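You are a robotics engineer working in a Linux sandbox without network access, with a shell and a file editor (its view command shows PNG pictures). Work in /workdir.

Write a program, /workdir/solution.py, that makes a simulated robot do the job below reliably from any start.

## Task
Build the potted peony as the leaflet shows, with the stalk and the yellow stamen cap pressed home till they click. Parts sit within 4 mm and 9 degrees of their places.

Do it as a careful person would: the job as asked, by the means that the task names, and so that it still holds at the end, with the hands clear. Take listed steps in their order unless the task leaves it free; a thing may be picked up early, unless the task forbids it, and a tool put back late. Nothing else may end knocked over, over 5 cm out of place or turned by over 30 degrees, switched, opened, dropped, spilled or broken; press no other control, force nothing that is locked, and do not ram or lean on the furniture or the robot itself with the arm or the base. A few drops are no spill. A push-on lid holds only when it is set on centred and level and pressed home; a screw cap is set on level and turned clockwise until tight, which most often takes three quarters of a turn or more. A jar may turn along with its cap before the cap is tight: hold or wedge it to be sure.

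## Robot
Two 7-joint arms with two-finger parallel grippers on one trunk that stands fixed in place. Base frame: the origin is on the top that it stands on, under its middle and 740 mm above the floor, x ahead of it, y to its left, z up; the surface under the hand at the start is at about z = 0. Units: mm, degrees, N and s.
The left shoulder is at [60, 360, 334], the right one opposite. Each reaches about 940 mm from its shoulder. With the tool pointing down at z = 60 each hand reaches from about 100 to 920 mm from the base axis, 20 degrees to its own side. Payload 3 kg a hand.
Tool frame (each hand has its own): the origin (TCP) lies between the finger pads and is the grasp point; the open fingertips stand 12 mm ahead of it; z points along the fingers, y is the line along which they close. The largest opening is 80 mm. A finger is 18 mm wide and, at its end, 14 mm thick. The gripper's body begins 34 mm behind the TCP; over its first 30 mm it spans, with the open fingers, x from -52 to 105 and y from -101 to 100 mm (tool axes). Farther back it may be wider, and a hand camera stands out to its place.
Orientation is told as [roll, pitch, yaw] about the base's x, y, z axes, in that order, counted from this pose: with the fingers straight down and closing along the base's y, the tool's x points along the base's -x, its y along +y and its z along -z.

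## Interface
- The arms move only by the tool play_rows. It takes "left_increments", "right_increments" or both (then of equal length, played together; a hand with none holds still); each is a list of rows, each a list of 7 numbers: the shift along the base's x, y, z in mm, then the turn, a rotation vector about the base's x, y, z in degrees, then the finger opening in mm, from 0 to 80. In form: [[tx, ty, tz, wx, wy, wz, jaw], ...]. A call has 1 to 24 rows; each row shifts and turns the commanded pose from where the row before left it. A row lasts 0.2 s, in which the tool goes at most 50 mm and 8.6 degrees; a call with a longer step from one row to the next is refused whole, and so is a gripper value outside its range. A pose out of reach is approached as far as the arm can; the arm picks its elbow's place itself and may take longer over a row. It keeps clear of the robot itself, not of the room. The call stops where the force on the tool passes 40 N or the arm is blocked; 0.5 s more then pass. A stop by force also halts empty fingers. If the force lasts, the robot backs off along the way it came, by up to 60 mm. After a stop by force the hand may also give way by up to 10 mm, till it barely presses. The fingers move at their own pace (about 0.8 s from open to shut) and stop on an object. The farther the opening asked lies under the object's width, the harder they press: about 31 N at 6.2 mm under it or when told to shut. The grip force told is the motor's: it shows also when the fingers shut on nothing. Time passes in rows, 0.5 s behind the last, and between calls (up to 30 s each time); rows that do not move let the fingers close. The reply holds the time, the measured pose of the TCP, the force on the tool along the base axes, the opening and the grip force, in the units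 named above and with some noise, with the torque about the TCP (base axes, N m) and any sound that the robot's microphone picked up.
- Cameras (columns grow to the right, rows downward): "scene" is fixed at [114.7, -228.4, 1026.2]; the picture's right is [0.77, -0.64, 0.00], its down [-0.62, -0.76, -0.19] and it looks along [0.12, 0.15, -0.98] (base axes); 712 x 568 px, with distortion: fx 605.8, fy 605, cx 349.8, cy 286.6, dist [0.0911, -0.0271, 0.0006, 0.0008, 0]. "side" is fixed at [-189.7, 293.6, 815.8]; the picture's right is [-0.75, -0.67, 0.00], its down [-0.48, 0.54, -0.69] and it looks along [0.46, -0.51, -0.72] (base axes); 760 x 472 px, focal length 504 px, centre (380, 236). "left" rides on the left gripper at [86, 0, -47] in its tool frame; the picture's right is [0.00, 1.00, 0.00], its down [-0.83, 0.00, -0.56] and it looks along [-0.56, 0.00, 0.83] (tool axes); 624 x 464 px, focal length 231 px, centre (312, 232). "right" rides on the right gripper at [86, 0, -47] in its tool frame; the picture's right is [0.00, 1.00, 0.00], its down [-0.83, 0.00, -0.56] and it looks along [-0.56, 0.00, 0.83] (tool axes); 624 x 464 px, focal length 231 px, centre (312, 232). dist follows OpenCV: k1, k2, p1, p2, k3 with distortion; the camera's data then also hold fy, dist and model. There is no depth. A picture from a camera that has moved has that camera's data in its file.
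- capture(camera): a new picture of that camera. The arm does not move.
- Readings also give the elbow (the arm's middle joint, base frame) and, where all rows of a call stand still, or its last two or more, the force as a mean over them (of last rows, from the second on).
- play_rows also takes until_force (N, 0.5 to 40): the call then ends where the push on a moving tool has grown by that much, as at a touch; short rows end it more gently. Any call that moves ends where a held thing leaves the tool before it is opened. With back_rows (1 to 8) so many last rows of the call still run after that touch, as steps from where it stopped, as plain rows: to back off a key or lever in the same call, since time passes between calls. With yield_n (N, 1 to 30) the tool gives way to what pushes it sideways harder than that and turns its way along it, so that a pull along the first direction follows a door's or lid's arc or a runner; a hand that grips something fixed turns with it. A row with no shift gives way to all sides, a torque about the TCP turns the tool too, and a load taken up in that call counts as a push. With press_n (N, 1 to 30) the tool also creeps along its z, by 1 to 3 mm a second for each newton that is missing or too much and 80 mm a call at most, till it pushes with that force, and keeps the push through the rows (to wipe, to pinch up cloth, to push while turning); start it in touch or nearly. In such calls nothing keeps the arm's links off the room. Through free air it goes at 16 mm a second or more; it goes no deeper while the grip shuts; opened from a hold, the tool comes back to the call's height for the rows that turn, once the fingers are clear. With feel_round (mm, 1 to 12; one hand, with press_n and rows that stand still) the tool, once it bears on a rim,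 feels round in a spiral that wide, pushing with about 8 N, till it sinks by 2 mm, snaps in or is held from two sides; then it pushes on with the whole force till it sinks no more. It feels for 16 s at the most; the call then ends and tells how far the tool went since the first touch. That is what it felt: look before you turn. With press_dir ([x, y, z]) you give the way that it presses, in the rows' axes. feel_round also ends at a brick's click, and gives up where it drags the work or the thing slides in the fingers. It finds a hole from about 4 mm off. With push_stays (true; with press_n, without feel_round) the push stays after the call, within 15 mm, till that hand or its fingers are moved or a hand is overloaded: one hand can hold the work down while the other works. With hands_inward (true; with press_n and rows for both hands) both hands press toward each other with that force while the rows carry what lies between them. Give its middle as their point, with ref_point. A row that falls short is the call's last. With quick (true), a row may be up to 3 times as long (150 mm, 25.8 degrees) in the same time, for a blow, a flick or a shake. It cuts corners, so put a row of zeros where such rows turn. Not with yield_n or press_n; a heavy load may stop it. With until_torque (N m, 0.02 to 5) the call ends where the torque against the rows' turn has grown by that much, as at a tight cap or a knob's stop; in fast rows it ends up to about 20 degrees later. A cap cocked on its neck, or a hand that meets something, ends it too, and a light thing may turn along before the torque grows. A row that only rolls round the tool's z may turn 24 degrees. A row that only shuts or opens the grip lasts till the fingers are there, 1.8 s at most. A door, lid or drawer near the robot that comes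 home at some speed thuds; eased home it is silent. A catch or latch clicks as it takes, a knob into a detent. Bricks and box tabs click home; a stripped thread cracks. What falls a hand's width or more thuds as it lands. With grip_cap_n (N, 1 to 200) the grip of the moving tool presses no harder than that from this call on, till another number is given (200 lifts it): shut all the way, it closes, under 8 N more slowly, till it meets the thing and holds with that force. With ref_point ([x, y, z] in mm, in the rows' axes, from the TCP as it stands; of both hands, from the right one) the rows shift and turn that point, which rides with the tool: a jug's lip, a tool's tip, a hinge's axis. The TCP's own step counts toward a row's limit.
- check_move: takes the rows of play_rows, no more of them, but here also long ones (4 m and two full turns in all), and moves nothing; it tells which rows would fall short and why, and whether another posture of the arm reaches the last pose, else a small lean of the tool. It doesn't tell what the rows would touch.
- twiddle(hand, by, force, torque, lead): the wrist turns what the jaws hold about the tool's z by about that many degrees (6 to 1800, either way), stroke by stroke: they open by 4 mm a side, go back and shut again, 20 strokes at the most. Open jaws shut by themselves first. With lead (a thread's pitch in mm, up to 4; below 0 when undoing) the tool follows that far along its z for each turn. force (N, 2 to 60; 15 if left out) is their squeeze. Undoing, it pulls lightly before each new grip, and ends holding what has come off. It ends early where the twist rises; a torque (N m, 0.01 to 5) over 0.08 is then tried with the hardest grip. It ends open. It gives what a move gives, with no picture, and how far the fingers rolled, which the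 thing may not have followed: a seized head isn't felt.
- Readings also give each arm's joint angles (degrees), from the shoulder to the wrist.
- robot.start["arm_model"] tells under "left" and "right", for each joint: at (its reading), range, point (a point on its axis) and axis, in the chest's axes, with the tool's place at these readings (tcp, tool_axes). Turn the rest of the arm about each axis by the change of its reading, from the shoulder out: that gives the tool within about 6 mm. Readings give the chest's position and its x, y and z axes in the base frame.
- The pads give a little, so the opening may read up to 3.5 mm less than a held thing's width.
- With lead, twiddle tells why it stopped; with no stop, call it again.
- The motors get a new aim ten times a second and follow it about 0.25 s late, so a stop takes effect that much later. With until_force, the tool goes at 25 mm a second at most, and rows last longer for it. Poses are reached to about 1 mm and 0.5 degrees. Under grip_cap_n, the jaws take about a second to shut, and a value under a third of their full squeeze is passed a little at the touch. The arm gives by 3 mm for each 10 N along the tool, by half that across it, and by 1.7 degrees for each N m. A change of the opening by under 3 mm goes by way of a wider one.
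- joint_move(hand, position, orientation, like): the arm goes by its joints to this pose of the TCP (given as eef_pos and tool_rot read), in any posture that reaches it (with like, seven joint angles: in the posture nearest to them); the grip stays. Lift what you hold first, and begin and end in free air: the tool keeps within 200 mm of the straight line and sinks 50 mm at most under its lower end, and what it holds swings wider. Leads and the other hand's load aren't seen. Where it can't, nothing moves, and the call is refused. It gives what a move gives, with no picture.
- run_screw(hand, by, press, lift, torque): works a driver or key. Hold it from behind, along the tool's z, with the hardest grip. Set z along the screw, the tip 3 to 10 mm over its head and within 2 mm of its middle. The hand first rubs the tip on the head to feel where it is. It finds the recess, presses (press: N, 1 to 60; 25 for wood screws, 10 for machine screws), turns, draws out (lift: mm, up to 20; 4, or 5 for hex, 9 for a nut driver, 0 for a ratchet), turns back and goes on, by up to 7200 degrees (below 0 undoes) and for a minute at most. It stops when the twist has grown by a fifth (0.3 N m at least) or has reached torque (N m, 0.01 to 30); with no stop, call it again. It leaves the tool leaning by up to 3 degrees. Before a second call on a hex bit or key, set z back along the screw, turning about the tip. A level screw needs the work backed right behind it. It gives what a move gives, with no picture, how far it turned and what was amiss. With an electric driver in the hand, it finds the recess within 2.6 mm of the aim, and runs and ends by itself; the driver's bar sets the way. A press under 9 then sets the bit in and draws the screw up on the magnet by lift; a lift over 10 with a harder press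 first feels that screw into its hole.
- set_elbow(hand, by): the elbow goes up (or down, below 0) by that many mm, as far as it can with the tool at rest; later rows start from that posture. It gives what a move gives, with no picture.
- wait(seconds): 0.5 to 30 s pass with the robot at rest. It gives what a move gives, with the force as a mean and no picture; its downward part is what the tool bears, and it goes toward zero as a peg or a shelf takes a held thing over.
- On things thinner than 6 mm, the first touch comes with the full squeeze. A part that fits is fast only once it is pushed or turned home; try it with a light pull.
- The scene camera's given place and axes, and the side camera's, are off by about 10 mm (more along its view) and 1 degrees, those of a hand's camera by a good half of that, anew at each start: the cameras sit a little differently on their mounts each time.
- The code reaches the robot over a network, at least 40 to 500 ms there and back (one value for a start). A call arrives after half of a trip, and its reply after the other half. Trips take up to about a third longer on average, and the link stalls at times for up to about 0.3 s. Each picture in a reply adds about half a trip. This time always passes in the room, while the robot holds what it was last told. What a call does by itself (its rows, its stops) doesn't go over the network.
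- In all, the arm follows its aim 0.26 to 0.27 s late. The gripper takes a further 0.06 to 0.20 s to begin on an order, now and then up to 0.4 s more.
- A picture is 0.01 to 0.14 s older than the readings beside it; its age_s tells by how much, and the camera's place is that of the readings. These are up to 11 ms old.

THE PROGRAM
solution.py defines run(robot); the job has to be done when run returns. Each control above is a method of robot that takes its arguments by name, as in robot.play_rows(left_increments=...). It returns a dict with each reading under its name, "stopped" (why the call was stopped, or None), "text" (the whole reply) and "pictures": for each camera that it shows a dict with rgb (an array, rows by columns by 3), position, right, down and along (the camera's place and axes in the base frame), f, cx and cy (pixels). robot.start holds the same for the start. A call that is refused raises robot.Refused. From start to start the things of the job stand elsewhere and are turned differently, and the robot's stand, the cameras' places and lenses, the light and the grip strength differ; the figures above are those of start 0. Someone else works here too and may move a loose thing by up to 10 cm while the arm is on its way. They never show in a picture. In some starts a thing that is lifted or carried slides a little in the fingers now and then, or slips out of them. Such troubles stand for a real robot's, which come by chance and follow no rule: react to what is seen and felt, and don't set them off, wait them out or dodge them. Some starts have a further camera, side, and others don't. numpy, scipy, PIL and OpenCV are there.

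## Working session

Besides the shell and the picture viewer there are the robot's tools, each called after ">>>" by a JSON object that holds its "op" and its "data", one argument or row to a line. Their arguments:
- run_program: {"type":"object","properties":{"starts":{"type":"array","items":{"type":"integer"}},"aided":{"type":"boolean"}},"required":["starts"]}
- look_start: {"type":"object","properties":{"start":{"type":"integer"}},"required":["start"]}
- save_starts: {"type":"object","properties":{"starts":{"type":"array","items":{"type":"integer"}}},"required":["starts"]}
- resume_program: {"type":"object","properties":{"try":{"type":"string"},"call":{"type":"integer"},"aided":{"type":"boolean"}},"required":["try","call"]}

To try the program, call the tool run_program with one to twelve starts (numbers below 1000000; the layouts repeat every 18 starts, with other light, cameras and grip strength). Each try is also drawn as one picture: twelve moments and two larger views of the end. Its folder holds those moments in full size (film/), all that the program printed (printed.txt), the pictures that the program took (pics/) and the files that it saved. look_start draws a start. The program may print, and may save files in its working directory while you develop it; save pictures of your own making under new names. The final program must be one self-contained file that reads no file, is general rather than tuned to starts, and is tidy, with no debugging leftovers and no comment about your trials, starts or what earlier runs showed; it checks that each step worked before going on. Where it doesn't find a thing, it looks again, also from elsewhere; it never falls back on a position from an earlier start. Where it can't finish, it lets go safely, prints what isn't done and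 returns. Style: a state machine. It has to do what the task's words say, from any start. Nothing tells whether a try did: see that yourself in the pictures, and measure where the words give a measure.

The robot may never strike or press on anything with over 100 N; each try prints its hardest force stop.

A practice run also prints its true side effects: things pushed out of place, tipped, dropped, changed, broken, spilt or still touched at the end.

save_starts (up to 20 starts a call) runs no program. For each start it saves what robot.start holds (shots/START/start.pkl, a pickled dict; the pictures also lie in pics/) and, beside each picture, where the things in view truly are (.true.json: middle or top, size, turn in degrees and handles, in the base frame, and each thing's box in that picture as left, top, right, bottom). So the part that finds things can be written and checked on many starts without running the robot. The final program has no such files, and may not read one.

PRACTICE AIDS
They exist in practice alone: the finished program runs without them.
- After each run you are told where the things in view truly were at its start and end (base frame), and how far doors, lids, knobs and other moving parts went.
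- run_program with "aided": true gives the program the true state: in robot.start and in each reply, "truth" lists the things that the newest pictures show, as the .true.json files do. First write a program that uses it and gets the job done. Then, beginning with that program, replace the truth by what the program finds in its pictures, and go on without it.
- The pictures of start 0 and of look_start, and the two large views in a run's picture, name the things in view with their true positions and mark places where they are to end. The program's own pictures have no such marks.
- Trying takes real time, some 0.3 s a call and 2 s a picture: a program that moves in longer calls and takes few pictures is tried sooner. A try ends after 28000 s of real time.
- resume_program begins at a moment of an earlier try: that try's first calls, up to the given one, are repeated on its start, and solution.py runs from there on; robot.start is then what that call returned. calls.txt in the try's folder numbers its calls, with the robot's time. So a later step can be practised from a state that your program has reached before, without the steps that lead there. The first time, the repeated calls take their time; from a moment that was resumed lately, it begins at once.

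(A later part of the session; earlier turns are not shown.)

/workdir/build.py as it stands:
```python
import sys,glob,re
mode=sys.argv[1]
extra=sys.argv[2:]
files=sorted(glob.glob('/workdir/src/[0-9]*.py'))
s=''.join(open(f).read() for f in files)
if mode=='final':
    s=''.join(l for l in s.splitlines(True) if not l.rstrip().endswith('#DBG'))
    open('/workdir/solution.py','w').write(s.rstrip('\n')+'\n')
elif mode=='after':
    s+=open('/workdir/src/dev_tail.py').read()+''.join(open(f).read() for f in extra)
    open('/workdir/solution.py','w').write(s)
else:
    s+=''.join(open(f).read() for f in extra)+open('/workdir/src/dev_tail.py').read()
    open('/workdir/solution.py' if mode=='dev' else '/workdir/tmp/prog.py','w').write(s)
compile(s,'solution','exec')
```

>>> {"op": "run_program", "data": {
  "starts": [3,39]
}}

```text
start 3: the program ran to its end; ended at 528 s after 302 calls; force stops 0; side effects: none; picture: runs/050_start3/film.png
truly, at the start (base frame, mm): weighted pot middle [311.0, 105.0, 41.0], turned -172.0 degrees; large leaf spray middle [453.0, 312.0, 18.0], turned -173.0 degrees; stem sleeve middle [482.0, 166.0, 21.0], turned -20.0 degrees; small leaf spray middle [145.0, 196.0, 10.0], turned -132.0 degrees; stem sleeve middle [272.0, 194.0, 21.0], turned -108.0 degrees; calyx middle [323.0, 303.0, 15.0], turned -20.0 degrees; large petal ring middle [435.0, -40.0, 24.0], turned -90.0 degrees; medium petal ring middle [373.0, -171.0, 24.0], turned 55.0 degrees; small petal ring middle [251.0, -130.0, 22.0], turned -30.0 degrees; flower stalk middle [482.0, -151.0, 113.0], turned -90.0 degrees; stamen cap middle [555.0, -171.0, 10.0], turned 139.0 degrees; leaflet middle [625.0, 100.0, 133.0], turned -90.0 degrees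; teal t-shirt middle [493.0, -372.0, 26.0]; shirt basket middle [495.0, -380.0, 30.0], turned -90.0 degrees; peony board middle [365.0, 100.0, 18.0], turned -90.0 degrees
truly, at the end (base frame, mm): weighted pot middle [311.0, 105.0, 41.0], turned -172.0 degrees; large leaf spray middle [453.0, 312.0, 18.0], turned -173.0 degrees; stem sleeve middle [482.0, 166.0, 21.0], turned -20.0 degrees; small leaf spray middle [145.0, 196.0, 10.0], turned -132.0 degrees; stem sleeve middle [272.0, 194.0, 21.0], turned -108.0 degrees; calyx middle [323.0, 303.0, 15.0], turned -20.0 degrees; large petal ring middle [420.0, -62.0, 24.0], turned 86.0 degrees; medium petal ring middle [277.0, -303.0, 16.0], turned -34.0 degrees; small petal ring middle [251.0, -130.0, 22.0], turned -30.0 degrees; flower stalk middle [482.0, -151.0, 113.0], turned -90.0 degrees; stamen cap middle [555.0, -171.0, 10.0], turned 139.0 degrees; teal t-shirt middle [493.0, -372.0, 26.0]; shirt basket middle [495.0, -380.0, 30.0], turned -90.0 degrees; folded teal t-shirt middle [450.0, 515.0, 31.0], turned -89.0 degrees; folded teal t-shirt middle [460.0, 519.0, 10.0], turned -91.0 degrees
 s12 cpu 63
[332.6 c188]   fit [38, 39] [0.75 0.21] [69. 69.] [-29. -32. -24. -31.] [401.3 -47.1  15.7] z[0.627 0.415 0.659]
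[332.6 c188]   fit [38, 39] [0.93 0.8 ] [57. 57.] [77. 77. 76. 77.] [419.  -39.3  40. ] z[ 0.011  0.009 -1.   ]
[332.6 c188] pick ['large petal ring'] right s13 cpu 66
[350.2 c197]   still at [0.55] [117] [0. 0. 0.]
[358.7 c201]   shut 14.30 14.80 [0.09 0.42 0.04] 0.84
[361.4 c203] deliver ['large petal ring'] right s14 cpu 67
[361.4 c203] hand_over ['large petal ring'] right s15 cpu 67
[368.9 c208] refused left [ -1. -20.   2. 144.  56.  89. -57.] [  -1.   -3.    8.  143.  113.  109. -111.]
[373.3 c213] refused left [   3.   -3.    4.  143.  113.  108. -111.] [  -9.   24.   -1.  141.  136.  155. -133.]
[373.3 c214] refused left [   3.   -3.    4.  143.  113.  108. -111.] [  -3.   10.    1.  142.  125.  132. -122.]
[382.5 c221]   fit [41, 42] [1.01 0.97] [69. 69.] [126. 125. 126. 126.] [449.8   0.3 449.2] z[ 0.103  0.334 -0.937]
[390.3 c226]   still at [0.36] [37] [2. 0. 0.]
[397.6 c231] STOPPED play_rows stopped in row 2 (right hand): the held thing left the tool; the comma [([448.1, -3.4, 460.3], 0.0)] None
[398.5 c232]   shut 9.80 11 [-0.72 -0.09  0.04] 112.73
[404.3 c236] deliver ['large petal ring'] left s16 cpu 69
[404.3 c236] move_aside ['large petal ring'] left s17 cpu 69
[422.8 c245] RESULT large petal ring next_part 1
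[422.8 c245] find ['large petal ring'] left s18 cpu 71
[439.9 c255]   fit [44, 45] [0.99 0.91] [69. 69.] [118. 115. 117. 118.] [393.5 -98.3   8. ] z[0.012 0.011 1.   ]
[439.9 c255]   fit [44, 45] [1.01 0.84] [57. 57.] [34. 46. 51. 37.] [393.5 -98.1  24.2] z[ 0.155  0.023 -0.988]
[458.3 c263]   still at [0.52] [189] [0. 0. 0.]
[466.8 c269]   shut 14.10 11 [-0.3  -0.21  0.2 ] 31.00
[483.0 c277] find ['large petal ring'] right s19 cpu 75
[491.3 c283]   fit [47, 48] [0.24 0.81] [69. 69.] [ -0.   2.  -4. -20.] [430.  -54.2  16.5] z[-0.462 -0.283  0.841]
[491.3 c283]   fit [47, 48] [0.86 0.83] [57. 57.] [81. 81. 81. 81.] [417.9 -59.9  39.6] z[-0.008  0.018 -1.   ]
[491.3 c283] pick ['large petal ring'] right s20 cpu 76
[506.3 c291]   still at [0.7] [117] [0. 0. 0.]
[515.7 c296]   shut 14.50 14.80 [-0.2   0.05  0.57] 1.10
[517.0 c297] STOPPED play_rows stopped in row 3 (right hand): the held thing left the tool; the comma [([417.1, -60.6, 64.0], 0.6)] None
large petal ring the right hand was stopped as it drew back
[517.0 c297] recover ['large petal ring'] right s21 cpu 77
[519.7 c299] RESULT large petal ring find 1

start 39: the program ran to its end; ended at 711 s after 437 calls; force stops 1, the hardest at 40 N; side effects: none; picture: runs/050_start39/film.png
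truly, at the start (base frame, mm): weighted pot middle [311.0, 105.0, 41.0], turned -172.0 degrees; large leaf spray middle [453.0, 312.0, 18.0], turned -173.0 degrees; stem sleeve middle [482.0, 166.0, 21.0], turned -20.0 degrees; small leaf spray middle [145.0, 196.0, 10.0], turned -132.0 degrees; stem sleeve middle [272.0, 194.0, 21.0], turned -108.0 degrees; calyx middle [323.0, 303.0, 15.0], turned -20.0 degrees; large petal ring middle [435.0, -40.0, 24.0], turned -90.0 degrees; medium petal ring middle [373.0, -170.0, 24.0], turned 55.0 degrees; small petal ring middle [251.0, -130.0, 22.0], turned -30.0 degrees; flower stalk middle [482.0, -151.0, 113.0], turned -90.0 degrees; stamen cap middle [555.0, -170.0, 10.0], turned 139.0 degrees; teal t-shirt middle [493.0, -372.0, 26.0]; shirt basket middle [495.0, -380.0, 30.0], turned -90.0 degrees; leaflet middle [625.0, 100.0, 133.0], turned -90.0 degrees; folded teal t-shirt middle [450.0, 515.0, 31.0], turned -89.0 degrees; folded teal t-shirt middle [460.0, 520.0, 10.0], turned -91.0 degrees
truly, at the end (base frame, mm): weighted pot middle [311.0, 105.0, 41.0], turned -172.0 degrees; large leaf spray middle [453.0, 312.0, 18.0], turned -173.0 degrees; stem sleeve middle [482.0, 166.0, 21.0], turned -20.0 degrees; small leaf spray middle [145.0, 196.0, 10.0], turned -132.0 degrees; stem sleeve middle [272.0, 194.0, 21.0], turned -108.0 degrees; calyx middle [323.0, 303.0, 15.0], turned -20.0 degrees; large petal ring middle [399.0, -104.0, 24.0], turned -36.0 degrees; medium petal ring middle [269.0, -15.0, 24.0], turned -142.0 degrees; small petal ring middle [251.0, -130.0, 22.0], turned -30.0 degrees; flower stalk middle [482.0, -151.0, 113.0], turned -90.0 degrees; stamen cap middle [555.0, -170.0, 10.0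], turned 139.0 degrees; teal t-shirt middle [493.0, -372.0, 26.0]; shirt basket middle [495.0, -380.0, 30.0], turned -90.0 degrees; folded teal t-shirt middle [450.0, 515.0, 31.0], turned -89.0 degrees; folded teal t-shirt middle [460.0, 520.0, 10.0], turned -91.0 degrees
42.1 c327]   shut 13.10 11 [-2.2  -0.34  1.2 ] 31.00
[557.6 c335] find ['large petal ring'] right s25 cpu 89
[565.3 c341]   fit [57, 58] [0.46 0.18] [28. 69.] [-32. -44. -55. -50.] [415.6 -58.   13.4] z[-0.568 -0.611  0.552]
[565.3 c341]   fit [57, 58] [0.34 0.06] [57. 57.] [-37. -17. -42. -27.] [415.6 -63.1  32.2] z[ 0.326  0.483 -0.813]
[565.3 c341]   spot pale 52.50 0.45 None
large petal ring it is not where it was seen
[565.3 c341] recover ['large petal ring'] right s26 cpu 92
[565.3 c341] find ['large petal ring'] right s27 cpu 92
[565.3 c341] survey ['large petal ring'] right s28 cpu 92
[600.9 c370]   spot green 44 0.89 [310. 104.]
[600.9 c370]   spot green 71.50 0.93 [470. 316.]
[600.9 c370]   spot pale 52.50 0.59 [436. -26.]
[600.9 c370]   spot green 52 0.89 [154. 204.]
[600.9 c370]   spot pink 42.75 0.86 [270. -18.]
[600.9 c370]   spot green 4 0.28 None
[600.9 c370]   spot pink 27.75 0.85 [ 252. -130.]
[600.9 c370]   spot green 26.60 0.87 [320. 304.]
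[600.9 c370]   spot yellow 8 0.99 [ 552. -170.]
[600.9 c370]   spot green 7 0.99 [482. 166.]
[600.9 c370]   spot green 7 0.93 [272. 194.]
[600.9 c370] find ['large petal ring'] right s29 cpu 102
[619.0 c376]   fit [67, 68] [0.06 0.79] [69. 69.] [-29. -17. -22. -24.] [428.9 -27.6  10.4] z[0.287 0.103 0.953]
[619.0 c376]   fit [67, 68] [0.86 0.94] [57. 57.] [82. 82. 82. 67.] [439.8 -30.   39. ] z[ 0.014  0.013 -1.   ]
[619.0 c376] pick ['large petal ring'] right s30 cpu 105
[636.6 c385]   still at [0.6] [117] [0. 1. 0.]
[645.2 c390]   shut 13.90 14.80 [0.67 0.86 1.12] 1.12
[647.8 c392] deliver ['large petal ring'] right s31 cpu 105
[647.8 c392] hand_over ['large petal ring'] right s32 cpu 105
[654.7 c397] refused left [ 10. -18. -12. 146.  65.  94.  -6.] [ 14.   1. -16. 145. 135. 119. -12.]
[660.8 c403] refused left [ 12.  13.   1. 142. 126. 115. -55.] [ 18.  39.  14. 129. 150. 152. -84.]
[660.8 c404] refused left [ 12.  13.   1. 142. 126. 115. -55.] [ 15.  26.   7. 135. 138. 134. -69.]
[666.9 c410]   fit [70, 71] [1.05 0.95] [69. 69.] [110. 109. 110. 111.] [449.2   0.6 448.8] z[ 0.107  0.316 -0.943]
[674.8 c415]   still at [0.46] [35] [0. 2. 0.]
[681.9 c420] STOPPED play_rows stopped in row 2 (right hand): the held thing left the tool; the comma [([448.3, -1.9, 460.4], 0.0)] None
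[682.7 c421]   shut 10.30 11 [-0.03  0.96 -0.81] 113.84
[688.3 c425] deliver ['large petal ring'] left s33 cpu 107
[688.3 c425] move_aside ['large petal ring'] left s34 cpu 107
[705.1 c434] RESULT large petal ring next_part 1
```

```bash
cd /workdir && for s in 3 39; do echo == $s; grep -h "RESULT\|STOPPED\|hand_over\|gives way\|  shut 1[0-9.]* 14.8\|^[a-z]" runs/050_start$s/printed.txt | sed 's/the held thing left the tool; the comman[a-z ]*/LEFT/' | cut -c1-190; done
```

```text
== 3
medium petal ring it is not where it was seen
[193.0 c109] RESULT not overturned
medium petal ring it is not where it was seen
[272.4 c153] RESULT not overturned
[358.7 c201]   shut 14.30 14.80 [0.09 0.42 0.04] 0.84
[361.4 c203] hand_over ['large petal ring'] right s15 cpu 67
[397.6 c231] STOPPED play_rows stopped in row 2 (right hand): the held thing left the tool; the comma [([448.1, -3.4, 460.3], 0.0)] None
[422.8 c245] RESULT large petal ring next_part 1
[515.7 c296]   shut 14.50 14.80 [-0.2   0.05  0.57] 1.10
[517.0 c297] STOPPED play_rows stopped in row 3 (right hand): the held thing left the tool; the comma [([417.1, -60.6, 64.0], 0.6)] None
large petal ring the right hand was stopped as it drew back
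[519.7 c299] RESULT large petal ring find 1
== 39
medium petal ring it is not where it was seen
[199.1 c119] RESULT not overturned
medium petal ring it is not where it was seen
[288.1 c169] RESULT not overturned
[340.2 c199] STOPPED joint_move stopped (right hand): the force on the tool passed its limit at 40 N ( [([403.7, 4.8, 107.6], 28.1)] None
large petal ring the right arm was stopped on its way: stopped (right hand): the force on the tool passed its limit at 40 N (the readings are from after the stop); the commanded pose is now 
large petal ring it is not where it was seen
[432.7 c254]   shut 13.90 14.80 [0.17 0.4  0.97] 3.25
[435.3 c256] hand_over ['large petal ring'] right s21 cpu 81
[470.5 c284] STOPPED play_rows stopped in row 1 (right hand): the held thing left the tool; the comma [([448.9, -3.3, 458.8], 0.0)] None
[492.7 c297] RESULT large petal ring next_part 1
large petal ring it is not where it was seen
[645.2 c390]   shut 13.90 14.80 [0.67 0.86 1.12] 1.12
[647.8 c392] hand_over ['large petal ring'] right s32 cpu 105
[681.9 c420] STOPPED play_rows stopped in row 2 (right hand): the held thing left the tool; the comma [([448.3, -1.9, 460.4], 0.0)] None
[705.1 c434] RESULT large petal ring next_part 1
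```

```bash
cd /workdir && grep -B7 -A6 "passed its limit" runs/050_start39/printed.txt | cut -c1-170 | head -20; sed -n 186,200p runs/050_start39/calls.txt | tr '\n' '|'; ls runs/050_start39/film; ls runs/050_start39/pics | grep png | sed -n 36,46p | tr '\n' ' '
```

```text
[288.1 c169] RESULT not overturned
[288.1 c169] find ['large petal ring'] right s11 cpu 58
[301.9 c178]   fit [35, 36] [0.99 0.83] [69. 69.] [104. 104. 103. 104.] [435.  -39.5   7.5] z[-0.021 -0.007  1.   ]
[301.9 c178]   fit [35, 36] [0.38 0.88] [57. 57.] [11. 13. 14. 10.] [436.  -40.5  26.3] z[ 0.061 -0.072 -0.996]
[316.3 c185]   still at [0.51] [189] [0. 0. 0.]
[323.9 c191]   shut 13.30 11 [0.79 0.67 0.3 ] 31.00
[338.5 c198] find ['large petal ring'] right s12 cpu 62
[340.2 c199] STOPPED joint_move stopped (right hand): the force on the tool passed its limit at 40 N ( [([403.7, 4.8, 107.6], 28.1)] None
[340.2 c199] joints off right [ 44.09  28.52   3.82 115.3    5.08  62.16 -77.  ] [ -1.09  12.18   2.98 -21.2  -13.08  32.54 -11.6 ]
large petal ring the right arm was stopped on its way: stopped (right hand): the force on the tool passed its limit at 40 N (the readings are from after the stop); the co
[340.2 c199] recover ['large petal ring'] right s13 cpu 62
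[340.2 c199] find ['large petal ring'] right s14 cpu 62
[345.9 c205]   fit [38, 39] [0.13 0.35] [69. 69.] [-48. -50. -55. -45.] [398.4 -49.5  13.9] z[0.453 0.526 0.72 ]
[345.9 c205]   fit [38, 39] [0.14 0.24] [57. 57.] [-28. -25. -30. -32.] [410.9 -44.9  36.5] z[-0.398 -0.396 -0.828]
[345.9 c205]   spot pale 52.50 0.48 [376. -74.]
large petal ring it is not where it was seen
186 318.2 s play_rows|187 319.1 s play_rows|188 319.9 s play_rows|189 321.7 s play_rows|190 323.1 s play_rows|191 323.9 s play_rows|192 325.2 s play_rows|193 326.4 s play_rows|194 332.4 s joint_move|195 333.8 s play_rows|196 335.9 s play_rows|197 336.9 s play_rows|198 338.5 s play_rows|199 340.2 s joint_move|200 342.2 s joint_move|00_0s.png
01_23s.png
02_48s.png
03_108s.png
04_139s.png
05_182s.png
06_230s.png
07_286s.png
08_355s.png
09_469s.png
10_582s.png
11_711s.png
184_left.png 190_right.png 195_right.png 203_right.png 208_right.png 215_right.png 234_right.png 237_right.png 244_left.png 247_left.png 250_left.png 
```

View /workdir/runs/050_start39/film.png

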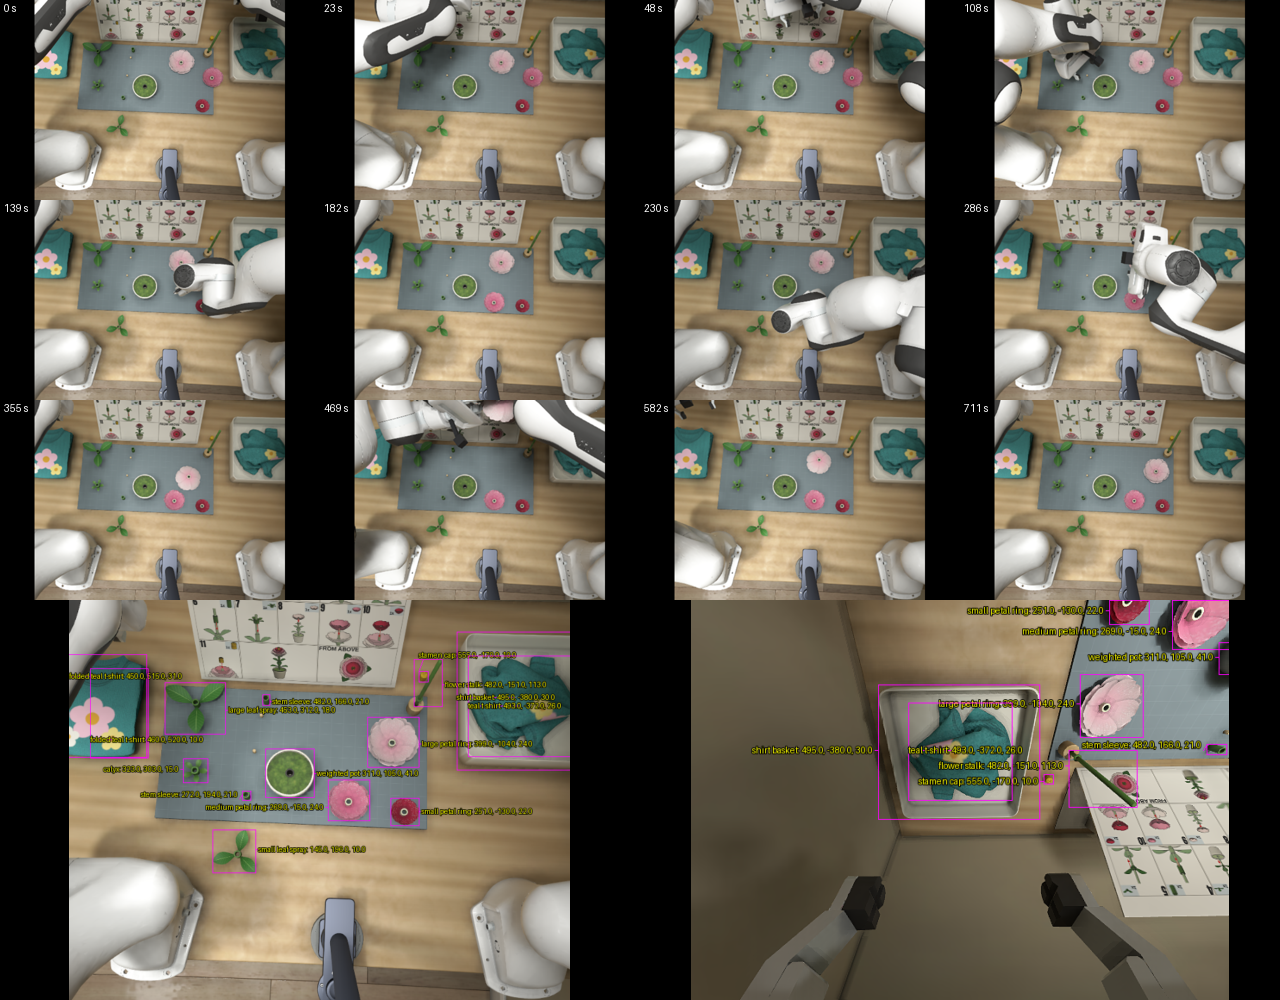

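```bash
cd /workdir && cat > tmp/quiet.py <<'E'


_print = print


def print(*a, **k):
    with open("log.txt", "a") as f: _print(*a, file=f)
    if not k: _print(*[str(x)[:110] for x in a])
E
python3 build.py after tmp/quiet.py && rm -rf tmp/src_051 && cp -r src tmp/src_051 && diff -r tmp/src_042 src | grep -c '^[<>]'
```

```text
48
```

>>> {"op": "run_program", "data": {
  "starts": [73,74,75,77,79,80,81,82,83,85,86,89]
}}

```text
start 73: the program ran to its end; ended at 1540 s after 893 calls; force stops 0; side effects: none; picture: runs/051_start73/film.png
truly, at the start (base frame, mm): weighted pot middle [254.0, 36.0, 41.0], turned -171.0 degrees; large leaf spray middle [381.0, 230.0, 18.0], turned -90.0 degrees; stem sleeve middle [218.0, -42.0, 21.0], turned 80.0 degrees; small leaf spray middle [165.0, 265.0, 18.0], turned -173.0 degrees; stem sleeve middle [272.0, 313.0, 21.0], turned 41.0 degrees; calyx middle [158.0, 148.0, 9.0], turned 170.0 degrees; large petal ring middle [385.0, -90.0, 24.0], turned -90.0 degrees; medium petal ring middle [210.0, -182.0, 24.0], turned -162.0 degrees; small petal ring middle [96.0, 10.0, 14.0], turned 5.0 degrees; flower stalk middle [429.0, -199.0, 113.0], turned -90.0 degrees; stamen cap middle [338.0, 51.0, 18.0], turned 17.0 degrees; leaflet middle [575.0, 50.0, 133.0], turned -90.0 degrees; folded teal t-shirt middle [400.0, 465.0, 31.0], turned -89.0 degrees; folded teal t-shirt middle [410.0, 469.0, 10.0], turned -91.0 degrees
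truly, at the end (base frame, mm): weighted pot middle [254.0, 36.0, 41.0], turned -171.0 degrees; large leaf spray middle [258.0, 21.0, 110.0], turned -76.0 degrees; small leaf spray middle [265.0, 34.0, 150.0], turned -16.0 degrees; stem sleeve middle [254.0, 36.0, 128.0], turned -81.0 degrees; calyx middle [256.0, 37.0, 189.0], turned 45.0 degrees; large petal ring middle [255.0, 35.0, 212.0], turned -23.0 degrees; medium petal ring middle [254.0, 35.0, 228.0], turned 98.0 degrees; small petal ring middle [254.0, 37.0, 241.0], turned -146.0 degrees; flower stalk middle [254.0, 36.0, 149.0], turned -30.0 degrees; stamen cap middle [254.0, 36.0, 255.0], turned 79.0 degrees; teal t-shirt middle [443.0, -422.0, 26.0]; folded teal t-shirt middle [400.0, 465.0, 31.0], turned -89.0 degrees; shirt basket middle [445.0, -430.0, 30.0], turned -90.0 degrees; folded teal t-shirt middle [410.0, 469.0, 10.0], turned -91.0 degrees
large leaf spray: it has swung in the fingers
upper sleeve: it has moved
upper sleeve: it is not where it was seen
calyx: the left hand was stopped: stopped in row 12 (left hand): the held thing left the tool; the commanded p
The peony is built.

start 74: the program ran to its end; ended at 1285 s after 749 calls; force stops 0; side effects: none; picture: runs/051_start74/film.png
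truly, at the start (base frame, mm): weighted pot middle [345.0, 0.0, 41.0], turned -90.0 degrees; large leaf spray middle [431.0, 180.0, 18.0], turned -90.0 degrees; stem sleeve middle [333.0, -109.0, 21.0], turned 6.0 degrees; small leaf spray middle [287.0, 134.0, 18.0], turned 159.0 degrees; stem sleeve middle [135.0, 129.0, 13.0], turned 2.0 degrees; calyx middle [459.0, 57.0, 15.0], turned 58.0 degrees; large petal ring middle [435.0, -140.0, 24.0], turned -90.0 degrees; medium petal ring middle [204.0, -270.0, 18.0], turned -49.0 degrees; small petal ring middle [152.0, -104.0, 14.0], turned 88.0 degrees; flower stalk middle [482.0, -251.0, 113.0], turned -90.0 degrees; stamen cap middle [195.0, 137.0, 10.0], turned -98.0 degrees; leaflet middle [625.0, 0.0, 133.0], turned -90.0 degrees; teal t-shirt middle [493.0, -472.0, 26.0]; shirt basket middle [495.0, -480.0, 30.0], turned -90.0 degrees; folded teal t-shirt middle [450.0, 415.0, 31.0], turned -89.0 degrees; folded teal t-shirt middle [460.0, 420.0, 10.0], turned -91.0 degrees
truly, at the end (base frame, mm): weighted pot middle [345.0, 0.0, 41.0], turned -90.0 degrees; large leaf spray middle [333.0, -10.0, 110.0], turned -141.0 degrees; stem sleeve middle [344.0, 1.0, 128.0], turned 15.0 degrees; small leaf spray middle [353.0, 8.0, 150.0], turned 39.0 degrees; stem sleeve middle [345.0, 1.0, 169.0], turned -68.0 degrees; calyx middle [347.0, 1.0, 189.0], turned 23.0 degrees; large petal ring middle [346.0, 0.0, 212.0], turned -43.0 degrees; medium petal ring middle [345.0, 2.0, 228.0], turned -94.0 degrees; small petal ring middle [345.0, 0.0, 241.0], turned 14.0 degrees; flower stalk middle [345.0, 0.0, 149.0], turned -30.0 degrees; stamen cap middle [345.0, 0.0, 255.0], turned -36.0 degrees; folded teal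 t-shirt middle [450.0, 415.0, 31.0], turned -89.0 degrees; teal t-shirt middle [493.0, -472.0, 26.0]; folded teal t-shirt middle [460.0, 420.0, 10.0], turned -91.0 degrees; shirt basket middle [495.0, -480.0, 30.0], turned -90.0 degrees
stalk: it has moved
large leaf spray: it is not in the fingers, which read 0.0 mm
calyx: the left arm was stopped on its way: stopped (left hand): the held thing left the tool; the commanded p
The peony is built.

start 75: the program ran to its end; ended at 1176 s after 721 calls; force stops 0; side effects: none; picture: runs/051_start75/film.png
truly, at the start (base frame, mm): weighted pot middle [311.0, 105.0, 41.0], turned -172.0 degrees; large leaf spray middle [453.0, 312.0, 18.0], turned -173.0 degrees; stem sleeve middle [482.0, 166.0, 21.0], turned -20.0 degrees; small leaf spray middle [145.0, 196.0, 10.0], turned -132.0 degrees; stem sleeve middle [272.0, 194.0, 21.0], turned -108.0 degrees; calyx middle [323.0, 303.0, 15.0], turned -20.0 degrees; large petal ring middle [435.0, -40.0, 24.0], turned -90.0 degrees; medium petal ring middle [373.0, -170.0, 24.0], turned 55.0 degrees; small petal ring middle [251.0, -130.0, 22.0], turned -30.0 degrees; flower stalk middle [482.0, -151.0, 113.0], turned -90.0 degrees; stamen cap middle [555.0, -170.0, 10.0], turned 139.0 degrees; leaflet middle [625.0, 100.0, 133.0], turned -90.0 degrees; teal t-shirt middle [493.0, -372.0, 26.0]; shirt basket middle [495.0, -380.0, 30.0], turned -90.0 degrees; folded teal t-shirt middle [450.0, 515.0, 31.0], turned -89.0 degrees; folded teal t-shirt middle [460.0, 520.0, 10.0], turned -91.0 degrees
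truly, at the end (base frame, mm): weighted pot middle [311.0, 105.0, 41.0], turned -172.0 degrees; large leaf spray middle [323.0, 114.0, 110.0], turned 34.0 degrees; stem sleeve middle [311.0, 104.0, 128.0], turned -74.0 degrees; small leaf spray middle [301.0, 97.0, 150.0], turned -144.0 degrees; stem sleeve middle [311.0, 106.0, 169.0], turned 140.0 degrees; calyx middle [314.0, 104.0, 189.0], turned -25.0 degrees; large petal ring middle [311.0, 105.0, 212.0], turned 65.0 degrees; medium petal ring middle [310.0, 106.0, 228.0], turned -79.0 degrees; small petal ring middle [311.0, 104.0, 241.0], turned 79.0 degrees; flower stalk middle [311.0, 105.0, 149.0], turned -30.0 degrees; stamen cap middle [311.0, 105.0, 257.0], turned -49.0 degrees; teal t-shirt middle [493.0, -372.0, 26.0]; shirt basket middle [495.0, -380.0, 30.0], turned -90.0 degrees; folded teal t-shirt middle [450.0, 515.0, 31.0], turned -89.0 degrees; folded teal t-shirt middle [460.0, 520.0, 10.0], turned -91.0 degrees
large petal ring: it has swung in the fingers
medium petal ring: it is not where it was seen
small petal ring: the right arm was stopped on its way: stopped (right hand): the held thing left the tool; th
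The peony is built.

start 77: the program ran to its end; ended at 1134 s after 619 calls; force stops 0; side effects: none; picture: runs/051_start77/film.png
truly, at the start (base frame, mm): weighted pot middle [446.0, -9.0, 41.0], turned -90.0 degrees; large leaf spray middle [431.0, 180.0, 18.0], turned -90.0 degrees; stem sleeve middle [298.0, -20.0, 21.0], turned -178.0 degrees; small leaf spray middle [211.0, 237.0, 18.0], turned 140.0 degrees; stem sleeve middle [344.0, 54.0, 21.0], turned -139.0 degrees; calyx middle [288.0, 38.0, 15.0], turned 103.0 degrees; large petal ring middle [435.0, -140.0, 24.0], turned -90.0 degrees; medium petal ring middle [287.0, -193.0, 24.0], turned -26.0 degrees; small petal ring middle [225.0, -63.0, 22.0], turned 124.0 degrees; flower stalk middle [482.0, -251.0, 113.0], turned -90.0 degrees; stamen cap middle [139.0, -42.0, 10.0], turned -72.0 degrees; leaflet middle [629.0, 10.0, 133.0], turned -90.0 degrees; teal t-shirt middle [493.0, -472.0, 26.0]; folded teal t-shirt middle [450.0, 415.0, 31.0], turned -89.0 degrees; shirt basket middle [495.0, -480.0, 30.0], turned -90.0 degrees; folded teal t-shirt middle [460.0, 419.0, 10.0], turned -91.0 degrees
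truly, at the end (base frame, mm): weighted pot middle [446.0, -9.0, 41.0], turned -90.0 degrees; large leaf spray middle [459.0, -1.0, 110.0], turned 30.0 degrees; stem sleeve middle [446.0, -10.0, 169.0], turned 22.0 degrees; small leaf spray middle [435.0, -16.0, 150.0], turned -151.0 degrees; stem sleeve middle [446.0, -9.0, 128.0], turned -67.0 degrees; calyx middle [444.0, -7.0, 189.0], turned 131.0 degrees; large petal ring middle [446.0, -10.0, 212.0], turned -62.0 degrees; medium petal ring middle [445.0, -8.0, 228.0], turned -76.0 degrees; small petal ring middle [447.0, -9.0, 241.0], turned 138.0 degrees; flower stalk middle [446.0, -9.0, 149.0], turned -46.0 degrees; stamen cap middle [446.0, -9.0, 255.0], turned 78.0 degrees; folded teal t-shirt middle [450.0, 415.0, 31.0], turned -89.0 degrees; teal t-shirt middle [493.0, -472.0, 26.0]; folded teal t-shirt middle [460.0, 419.0, 10.0], turned -91.0 degrees; shirt basket middle [495.0, -480.0, 30.0], turned -90.0 degrees
The peony is built.

start 79: the program ran to its end; ended at 1063 s after 667 calls; force stops 0; side effects: none; picture: runs/051_start79/film.png
truly, at the start (base frame, mm): weighted pot middle [213.0, -67.0, 40.0], turned -167.0 degrees; large leaf spray middle [431.0, 180.0, 18.0], turned -90.0 degrees; stem sleeve middle [287.0, 100.0, 21.0], turned 21.0 degrees; small leaf spray middle [258.0, 280.0, 12.0], turned -94.0 degrees; stem sleeve middle [191.0, 110.0, 13.0], turned 54.0 degrees; calyx middle [434.0, 2.0, 15.0], turned 94.0 degrees; large petal ring middle [435.0, -140.0, 24.0], turned -90.0 degrees; medium petal ring middle [272.0, -275.0, 24.0], turned -34.0 degrees; small petal ring middle [149.0, 180.0, 14.0], turned 148.0 degrees; flower stalk middle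 [481.0, -251.0, 113.0], turned -90.0 degrees; stamen cap middle [306.0, -146.0, 18.0], turned 43.0 degrees; leaflet middle [625.0, 0.0, 133.0], turned -90.0 degrees; folded teal t-shirt middle [450.0, 415.0, 31.0], turned -89.0 degrees; folded teal t-shirt middle [460.0, 420.0, 10.0], turned -91.0 degrees; teal t-shirt middle [493.0, -472.0, 26.0]; shirt basket middle [495.0, -480.0, 30.0], turned -90.0 degrees
truly, at the end (base frame, mm): weighted pot middle [247.0, -67.0, 41.0], turned -167.0 degrees; large leaf spray middle [261.0, -60.0, 110.0], turned 20.0 degrees; stem sleeve middle [246.0, -66.0, 128.0], turned -65.0 degrees; small leaf spray middle [256.0, -74.0, 150.0], turned -40.0 degrees; stem sleeve middle [247.0, -66.0, 169.0], turned 93.0 degrees; calyx middle [245.0, -65.0, 189.0], turned 142.0 degrees; large petal ring middle [247.0, -67.0, 212.0], turned 4.0 degrees; medium petal ring middle [247.0, -66.0, 228.0], turned -106.0 degrees; small petal ring middle [247.0, -67.0, 241.0], turned 75.0 degrees; flower stalk middle [247.0, -67.0, 149.0], turned -60.0 degrees; stamen cap middle [247.0, -67.0, 255.0], turned 57.0 degrees; folded teal t-shirt middle [450.0, 415.0, 31.0], turned -89.0 degrees; teal t-shirt middle [493.0, -472.0, 26.0]; folded teal t-shirt middle [460.0, 420.0, 10.0], turned -91.0 degrees; shirt basket middle [495.0, -480.0, 30.0], turned -90.0 degrees
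upper sleeve: it has moved
upper sleeve: it is not where it was seen
The peony is built.

start 80: the program ran to its end; ended at 921 s after 594 calls; force stops 0; side effects: none; picture: runs/051_start80/film.png
truly, at the start (base frame, mm): weighted pot middle [377.0, -30.0, 41.0], turned -70.0 degrees; large leaf spray middle [431.0, 130.0, 18.0], turned -90.0 degrees; stem sleeve middle [178.0, 190.0, 13.0], turned 72.0 degrees; small leaf spray middle [139.0, 96.0, 10.0], turned 97.0 degrees; stem sleeve middle [471.0, 228.0, 21.0], turned -107.0 degrees; calyx middle [291.0, 80.0, 15.0], turned -94.0 degrees; large petal ring middle [435.0, -190.0, 24.0], turned -90.0 degrees; medium petal ring middle [300.0, -226.0, 24.0], turned -54.0 degrees; small petal ring middle [184.0, -23.0, 14.0], turned -86.0 degrees; flower stalk middle [482.0, -301.0, 113.0], turned -90.0 degrees; stamen cap middle [287.0, -339.0, 10.0], turned -135.0 degrees; leaflet middle [632.0, -38.0, 133.0], turned -90.0 degrees; folded teal t-shirt middle [450.0, 365.0, 31.0], turned -89.0 degrees; folded teal t-shirt middle [460.0, 370.0, 10.0], turned -91.0 degrees; peony board middle [365.0, -50.0, 18.0], turned -90.0 degrees; teal t-shirt middle [493.0, -522.0, 26.0]
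truly, at the end (base frame, mm): weighted pot middle [377.0, -30.0, 41.0], turned -70.0 degrees; large leaf spray middle [392.0, -25.0, 110.0], turned 16.0 degrees; stem sleeve middle [378.0, -30.0, 169.0], turned 88.0 degrees; small leaf spray middle [366.0, -33.0, 150.0], turned -164.0 degrees; stem sleeve middle [377.0, -30.0, 128.0], turned 87.0 degrees; calyx middle [374.0, -31.0, 189.0], turned -158.0 degrees; large petal ring middle [377.0, -30.0, 212.0], turned -39.0 degrees; medium petal ring middle [378.0, -30.0, 228.0], turned 177.0 degrees; small petal ring middle [377.0, -30.0, 241.0], turned -128.0 degrees; flower stalk middle [377.0, -30.0, 149.0], turned -45.0 degrees; stamen cap middle [377.0, -30.0, 255.0], turned -15.0 degrees; folded teal t-shirt middle [450.0, 365.0, 31.0], turned -89.0 degrees; folded teal t-shirt middle [460.0, 370.0, 10.0], turned -91.0 degrees; teal t-shirt middle [493.0, -522.0, 26.0]; shirt basket middle [495.0, -530.0, 30.0], turned -90.0 degrees
The peony is built.

start 81: the program ran to its end; ended at 1217 s after 754 calls; force stops 0; side effects: none; picture: runs/051_start81/film.png
truly, at the start (base frame, mm): weighted pot middle [345.0, 0.0, 41.0], turned -90.0 degrees; large leaf spray middle [431.0, 180.0, 18.0], turned -90.0 degrees; stem sleeve middle [245.0, 79.0, 21.0], turned -89.0 degrees; small leaf spray middle [260.0, 256.0, 18.0], turned 158.0 degrees; stem sleeve middle [429.0, -21.0, 21.0], turned -60.0 degrees; calyx middle [250.0, -29.0, 15.0], turned 36.0 degrees; large petal ring middle [435.0, -140.0, 24.0], turned -90.0 degrees; medium petal ring middle [219.0, -328.0, 16.0], turned 35.0 degrees; small petal ring middle [161.0, -10.0, 14.0], turned 164.0 degrees; flower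 stalk middle [482.0, -251.0, 113.0], turned -90.0 degrees; stamen cap middle [207.0, -136.0, 8.0], turned 93.0 degrees; leaflet middle [625.0, 0.0, 133.0], turned -90.0 degrees; folded teal t-shirt middle [450.0, 415.0, 31.0], turned -89.0 degrees; peony board middle [365.0, 0.0, 18.0], turned -90.0 degrees; teal t-shirt middle [493.0, -472.0, 26.0]; folded teal t-shirt middle [460.0, 419.0, 10.0], turned -91.0 degrees
truly, at the end (base frame, mm): weighted pot middle [345.0, 0.0, 41.0], turned -90.0 degrees; large leaf spray middle [345.0, -16.0, 110.0], turned -92.0 degrees; stem sleeve middle [345.0, 0.0, 169.0], turned 91.0 degrees; small leaf spray middle [345.0, 12.0, 150.0], turned 89.0 degrees; stem sleeve middle [345.0, 0.0, 128.0], turned -55.0 degrees; calyx middle [344.0, 2.0, 189.0], turned 124.0 degrees; large petal ring middle [345.0, -1.0, 212.0], turned -41.0 degrees; medium petal ring middle [345.0, 0.0, 228.0], turned -141.0 degrees; small petal ring middle [345.0, -1.0, 241.0], turned 118.0 degrees; flower stalk middle [345.0, 0.0, 149.0], turned -45.0 degrees; stamen cap middle [345.0, 0.0, 255.0], turned 165.0 degrees; folded teal t-shirt middle [450.0, 415.0, 31.0], turned -89.0 degrees; teal t-shirt middle [493.0, -472.0, 26.0]; folded teal t-shirt middle [460.0, 419.0, 10.0], turned -91.0 degrees; shirt basket middle [495.0, -480.0, 30.0], turned -90.0 degrees
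large leaf spray: the fingers did not get round it: None
small leaf spray: it has moved
small leaf spray: it is not where it was seen
The peony is built.

start 82: the program ran to its end; ended at 1040 s after 657 calls; force stops 0; side effects: none; picture: runs/051_start82/film.png
truly, at the start (base frame, mm): weighted pot middle [196.0, 7.0, 38.0], turned 5.0 degrees; large leaf spray middle [446.0, 142.0, 18.0], turned -179.0 degrees; stem sleeve middle [312.0, 293.0, 6.0], turned -179.0 degrees; small leaf spray middle [217.0, 178.0, 18.0], turned -138.0 degrees; stem sleeve middle [469.0, -18.0, 21.0], turned -13.0 degrees; calyx middle [154.0, -141.0, 7.0], turned 128.0 degrees; large petal ring middle [430.0, -158.0, 24.0], turned 85.0 degrees; medium petal ring middle [249.0, -318.0, 16.0], turned 64.0 degrees; small petal ring middle [319.0, -141.0, 22.0], turned 36.0 degrees; flower stalk middle [479.0, -249.0, 113.0], turned -90.0 degrees; stamen cap middle [312.0, 18.0, 18.0], turned 38.0 degrees; teal t-shirt middle [493.0, -472.0, 26.0]; shirt basket middle [495.0, -480.0, 30.0], turned -90.0 degrees; leaflet middle [625.0, 0.0, 133.0], turned -90.0 degrees; folded teal t-shirt middle [450.0, 415.0, 31.0], turned -89.0 degrees; folded teal t-shirt middle [460.0, 420.0, 10.0], turned -91.0 degrees
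truly, at the end (base frame, mm): weighted pot middle [180.0, 9.0, 33.0], turned 5.0 degrees; large leaf spray middle [187.0, 24.0, 102.0], turned 61.0 degrees; stem sleeve middle [180.0, 10.0, 120.0], turned -37.0 degrees; small leaf spray middle [191.0, 11.0, 142.0], turned 3.0 degrees; stem sleeve middle [180.0, 10.0, 161.0], turned -133.0 degrees; calyx middle [180.0, 7.0, 181.0], turned -77.0 degrees; large petal ring middle [180.0, 10.0, 204.0], turned -52.0 degrees; medium petal ring middle [179.0, 10.0, 220.0], turned -1.0 degrees; small petal ring middle [180.0, 9.0, 233.0], turned 55.0 degrees; flower stalk middle [180.0, 9.0, 141.0], turned -30.0 degrees; stamen cap middle [180.0, 9.0, 247.0], turned 100.0 degrees; folded teal t-shirt middle [450.0, 415.0, 31.0], turned -89.0 degrees; teal t-shirt middle [493.0, -472.0, 26.0]; folded teal t-shirt middle [460.0, 420.0, 10.0], turned -91.0 degrees; shirt basket middle [495.0, -480.0, 30.0], turned -90.0 degrees
medium petal ring: the fingers did not get round it: None
medium petal ring: the hand has no room to thread it
The peony is built.

start 83: the program ran to its end; ended at 1308 s after 740 calls; force stops 0; side effects: none; picture: runs/051_start83/film.png
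truly, at the start (base frame, mm): weighted pot middle [329.0, -6.0, 41.0], turned -135.0 degrees; large leaf spray middle [431.0, 180.0, 18.0], turned -90.0 degrees; stem sleeve middle [287.0, 110.0, 21.0], turned 35.0 degrees; small leaf spray middle [255.0, 244.0, 18.0], turned 62.0 degrees; stem sleeve middle [353.0, -117.0, 21.0], turned 109.0 degrees; calyx middle [209.0, -73.0, 8.0], turned 107.0 degrees; large petal ring middle [461.0, -144.0, 24.0], turned -90.0 degrees; medium petal ring middle [231.0, -200.0, 24.0], turned -3.0 degrees; small petal ring middle [162.0, 8.0, 14.0], turned 20.0 degrees; flower stalk middle [479.0, -249.0, 113.0], turned -90.0 degrees; stamen cap middle [374.0, -201.0, 18.0], turned 138.0 degrees; leaflet middle [625.0, 0.0, 133.0], turned -90.0 degrees; teal t-shirt middle [493.0, -472.0, 26.0]; shirt basket middle [495.0, -480.0, 30.0], turned -90.0 degrees; folded teal t-shirt middle [450.0, 415.0, 31.0], turned -89.0 degrees
truly, at the end (base frame, mm): weighted pot middle [329.0, -6.0, 41.0], turned -135.0 degrees; large leaf spray middle [333.0, -20.0, 110.0], turned -79.0 degrees; stem sleeve middle [330.0, -6.0, 169.0], turned 22.0 degrees; small leaf spray middle [326.0, 6.0, 150.0], turned 102.0 degrees; stem sleeve middle [329.0, -6.0, 128.0], turned -120.0 degrees; calyx middle [331.0, -4.0, 189.0], turned 46.0 degrees; large petal ring middle [329.0, -6.0, 212.0], turned -88.0 degrees; medium petal ring middle [329.0, -5.0, 228.0], turned -107.0 degrees; small petal ring middle [329.0, -6.0, 241.0], turned 50.0 degrees; flower stalk middle [329.0, -6.0, 149.0], turned -61.0 degrees; stamen cap middle [329.0, -6.0, 255.0], turned 120.0 degrees; folded teal t-shirt middle [450.0, 415.0, 31.0], turned -89.0 degrees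; teal t-shirt middle [493.0, -472.0, 26.0]; folded teal t-shirt middle [460.0, 420.0, 10.0], turned -91.0 degrees; shirt basket middle [495.0, -480.0, 30.0], turned -90.0 degrees
pot: the cameras' pictures do not agree
calyx: the right arm was stopped on its way: stopped (right hand): the held thing left the tool; the commanded
medium petal ring: the hand has no room to thread it
The peony is built.

start 85: the program ran to its end; ended at 1288 s after 666 calls; force stops 0; side effects: none; picture: runs/051_start85/film.png
truly, at the start (base frame, mm): weighted pot middle [433.0, -122.0, 41.0], turned -172.0 degrees; large leaf spray middle [431.0, 80.0, 18.0], turned -90.0 degrees; stem sleeve middle [100.0, 61.0, 13.0], turned -174.0 degrees; small leaf spray middle [296.0, 77.0, 18.0], turned 71.0 degrees; stem sleeve middle [545.0, -398.0, 13.0], turned -12.0 degrees; calyx middle [155.0, -151.0, 7.0], turned -18.0 degrees; large petal ring middle [151.0, -31.0, 16.0], turned 170.0 degrees; medium petal ring middle [379.0, -263.0, 24.0], turned -79.0 degrees; small petal ring middle [402.0, -360.0, 22.0], turned -84.0 degrees; flower stalk middle [482.0, -351.0, 113.0], turned -90.0 degrees; stamen cap middle [265.0, -242.0, 18.0], turned -121.0 degrees; leaflet middle [625.0, -100.0, 133.0], turned -90.0 degrees; peony board middle [365.0, -100.0, 18.0], turned -90.0 degrees; teal t-shirt middle [493.0, -572.0, 26.0]; shirt basket middle [495.0, -580.0, 30.0], turned -90.0 degrees
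truly, at the end (base frame, mm): weighted pot middle [433.0, -122.0, 41.0], turned -172.0 degrees; large leaf spray middle [434.0, -137.0, 110.0], turned -91.0 degrees; stem sleeve middle [433.0, -122.0, 169.0], turned -140.0 degrees; small leaf spray middle [433.0, -110.0, 150.0], turned 88.0 degrees; stem sleeve middle [434.0, -121.0, 128.0], turned -42.0 degrees; calyx middle [432.0, -120.0, 189.0], turned 110.0 degrees; large petal ring middle [433.0, -123.0, 212.0], turned -52.0 degrees; medium petal ring middle [433.0, -122.0, 228.0], turned -136.0 degrees; small petal ring middle [432.0, -122.0, 241.0], turned -38.0 degrees; flower stalk middle [433.0, -122.0, 149.0], turned -75.0 degrees; stamen cap middle [433.0, -122.0, 255.0], turned 25.0 degrees; folded teal t-shirt middle [450.0, 315.0, 31.0], turned -89.0 degrees; folded teal t-shirt middle [460.0, 320.0, 10.0], turned -91.0 degrees; teal t-shirt middle [493.0, -572.0, 26.0]; shirt basket middle [495.0, -580.0, 30.0], turned -90.0 degrees
small leaf spray: no free way for the arm
small leaf spray: no free way for the arm
large petal ring: it is not where it was seen
stamen cap: the hand has no room to thread it
The peony is built.

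start 86: the program ran to its end; ended at 1076 s after 593 calls; force stops 0; side effects: none; picture: runs/051_start86/film.png
truly, at the start (base frame, mm): weighted pot middle [294.0, 33.0, 41.0], turned -94.0 degrees; large leaf spray middle [431.0, 130.0, 18.0], turned -90.0 degrees; stem sleeve middle [257.0, 166.0, 21.0], turned 30.0 degrees; small leaf spray middle [139.0, 110.0, 10.0], turned -171.0 degrees; stem sleeve middle [383.0, 218.0, 21.0], turned -156.0 degrees; calyx middle [483.0, -37.0, 15.0], turned 158.0 degrees; large petal ring middle [435.0, -190.0, 24.0], turned -90.0 degrees; medium petal ring middle [275.0, -396.0, 16.0], turned -10.0 degrees; small petal ring middle [242.0, -214.0, 22.0], turned 39.0 degrees; flower stalk middle [482.0, -301.0, 113.0], turned -90.0 degrees; stamen cap middle [295.0, -64.0, 18.0], turned -55.0 degrees; leaflet middle [625.0, -50.0, 133.0], turned -90.0 degrees; folded teal t-shirt middle [450.0, 365.0, 31.0], turned -89.0 degrees; folded teal t-shirt middle [460.0, 369.0, 10.0], turned -91.0 degrees; peony board middle [365.0, -50.0, 18.0], turned -90.0 degrees
truly, at the end (base frame, mm): weighted pot middle [294.0, 33.0, 41.0], turned -94.0 degrees; large leaf spray middle [279.0, 28.0, 110.0], turned -164.0 degrees; stem sleeve middle [294.0, 33.0, 169.0], turned 44.0 degrees; small leaf spray middle [292.0, 21.0, 150.0], turned -105.0 degrees; stem sleeve middle [295.0, 33.0, 128.0], turned -113.0 degrees; calyx middle [292.0, 32.0, 189.0], turned -140.0 degrees; large petal ring middle [294.0, 32.0, 212.0], turned -49.0 degrees; medium petal ring middle [294.0, 34.0, 228.0], turned -110.0 degrees; small petal ring middle [295.0, 32.0, 241.0], turned 113.0 degrees; flower stalk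 middle [294.0, 33.0, 149.0], turned -15.0 degrees; stamen cap middle [294.0, 33.0, 255.0], turned -54.0 degrees; folded teal t-shirt middle [450.0, 365.0, 31.0], turned -89.0 degrees; folded teal t-shirt middle [460.0, 369.0, 10.0], turned -91.0 degrees; teal t-shirt middle [493.0, -522.0, 26.0]; shirt basket middle [495.0, -530.0, 30.0], turned -90.0 degrees
large petal ring: it is not where it was seen
The peony is built.

start 89: the program ran to its end; ended at 1022 s after 574 calls; force stops 0; side effects: none; picture: runs/051_start89/film.png
truly, at the start (base frame, mm): weighted pot middle [345.0, 0.0, 41.0], turned -90.0 degrees; large leaf spray middle [431.0, 180.0, 18.0], turned -90.0 degrees; stem sleeve middle [261.0, 289.0, 13.0], turned 170.0 degrees; small leaf spray middle [462.0, 43.0, 18.0], turned -19.0 degrees; stem sleeve middle [386.0, -241.0, 21.0], turned 6.0 degrees; calyx middle [248.0, 78.0, 15.0], turned -113.0 degrees; large petal ring middle [435.0, -140.0, 24.0], turned -90.0 degrees; medium petal ring middle [298.0, -185.0, 24.0], turned -170.0 degrees; small petal ring middle [155.0, 8.0, 14.0], turned -29.0 degrees; flower stalk middle [482.0, -251.0, 113.0], turned -90.0 degrees; stamen cap middle [440.0, -233.0, 18.0], turned -87.0 degrees; leaflet middle [625.0, 0.0, 133.0], turned -90.0 degrees; teal t-shirt middle [493.0, -472.0, 26.0]; shirt basket middle [495.0, -480.0, 30.0], turned -90.0 degrees; folded teal t-shirt middle [450.0, 415.0, 31.0], turned -89.0 degrees; folded teal t-shirt middle [460.0, 419.0, 10.0], turned -91.0 degrees
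truly, at the end (base frame, mm): weighted pot middle [345.0, 0.0, 41.0], turned -90.0 degrees; large leaf spray middle [346.0, -16.0, 110.0], turned -89.0 degrees; stem sleeve middle [346.0, 0.0, 169.0], turned -16.0 degrees; small leaf spray middle [356.0, -6.0, 150.0], turned -30.0 degrees; stem sleeve middle [346.0, 0.0, 128.0], turned 52.0 degrees; calyx middle [342.0, -1.0, 189.0], turned -163.0 degrees; large petal ring middle [345.0, -1.0, 212.0], turned -43.0 degrees; medium petal ring middle [346.0, -1.0, 228.0], turned 128.0 degrees; small petal ring middle [345.0, -1.0, 241.0], turned 17.0 degrees; flower stalk middle [345.0, 0.0, 149.0], turned -45.0 degrees; stamen cap middle [345.0, 0.0, 255.0], turned -130.0 degrees; folded teal t-shirt middle [450.0, 415.0, 31.0], turned -89.0 degrees; teal t-shirt middle [493.0, -472.0, 26.0]; folded teal t-shirt middle [460.0, 419.0, 10.0], turned -91.0 degrees; shirt basket middle [495.0, -480.0, 30.0], turned -90.0 degrees
The peony is built.
```

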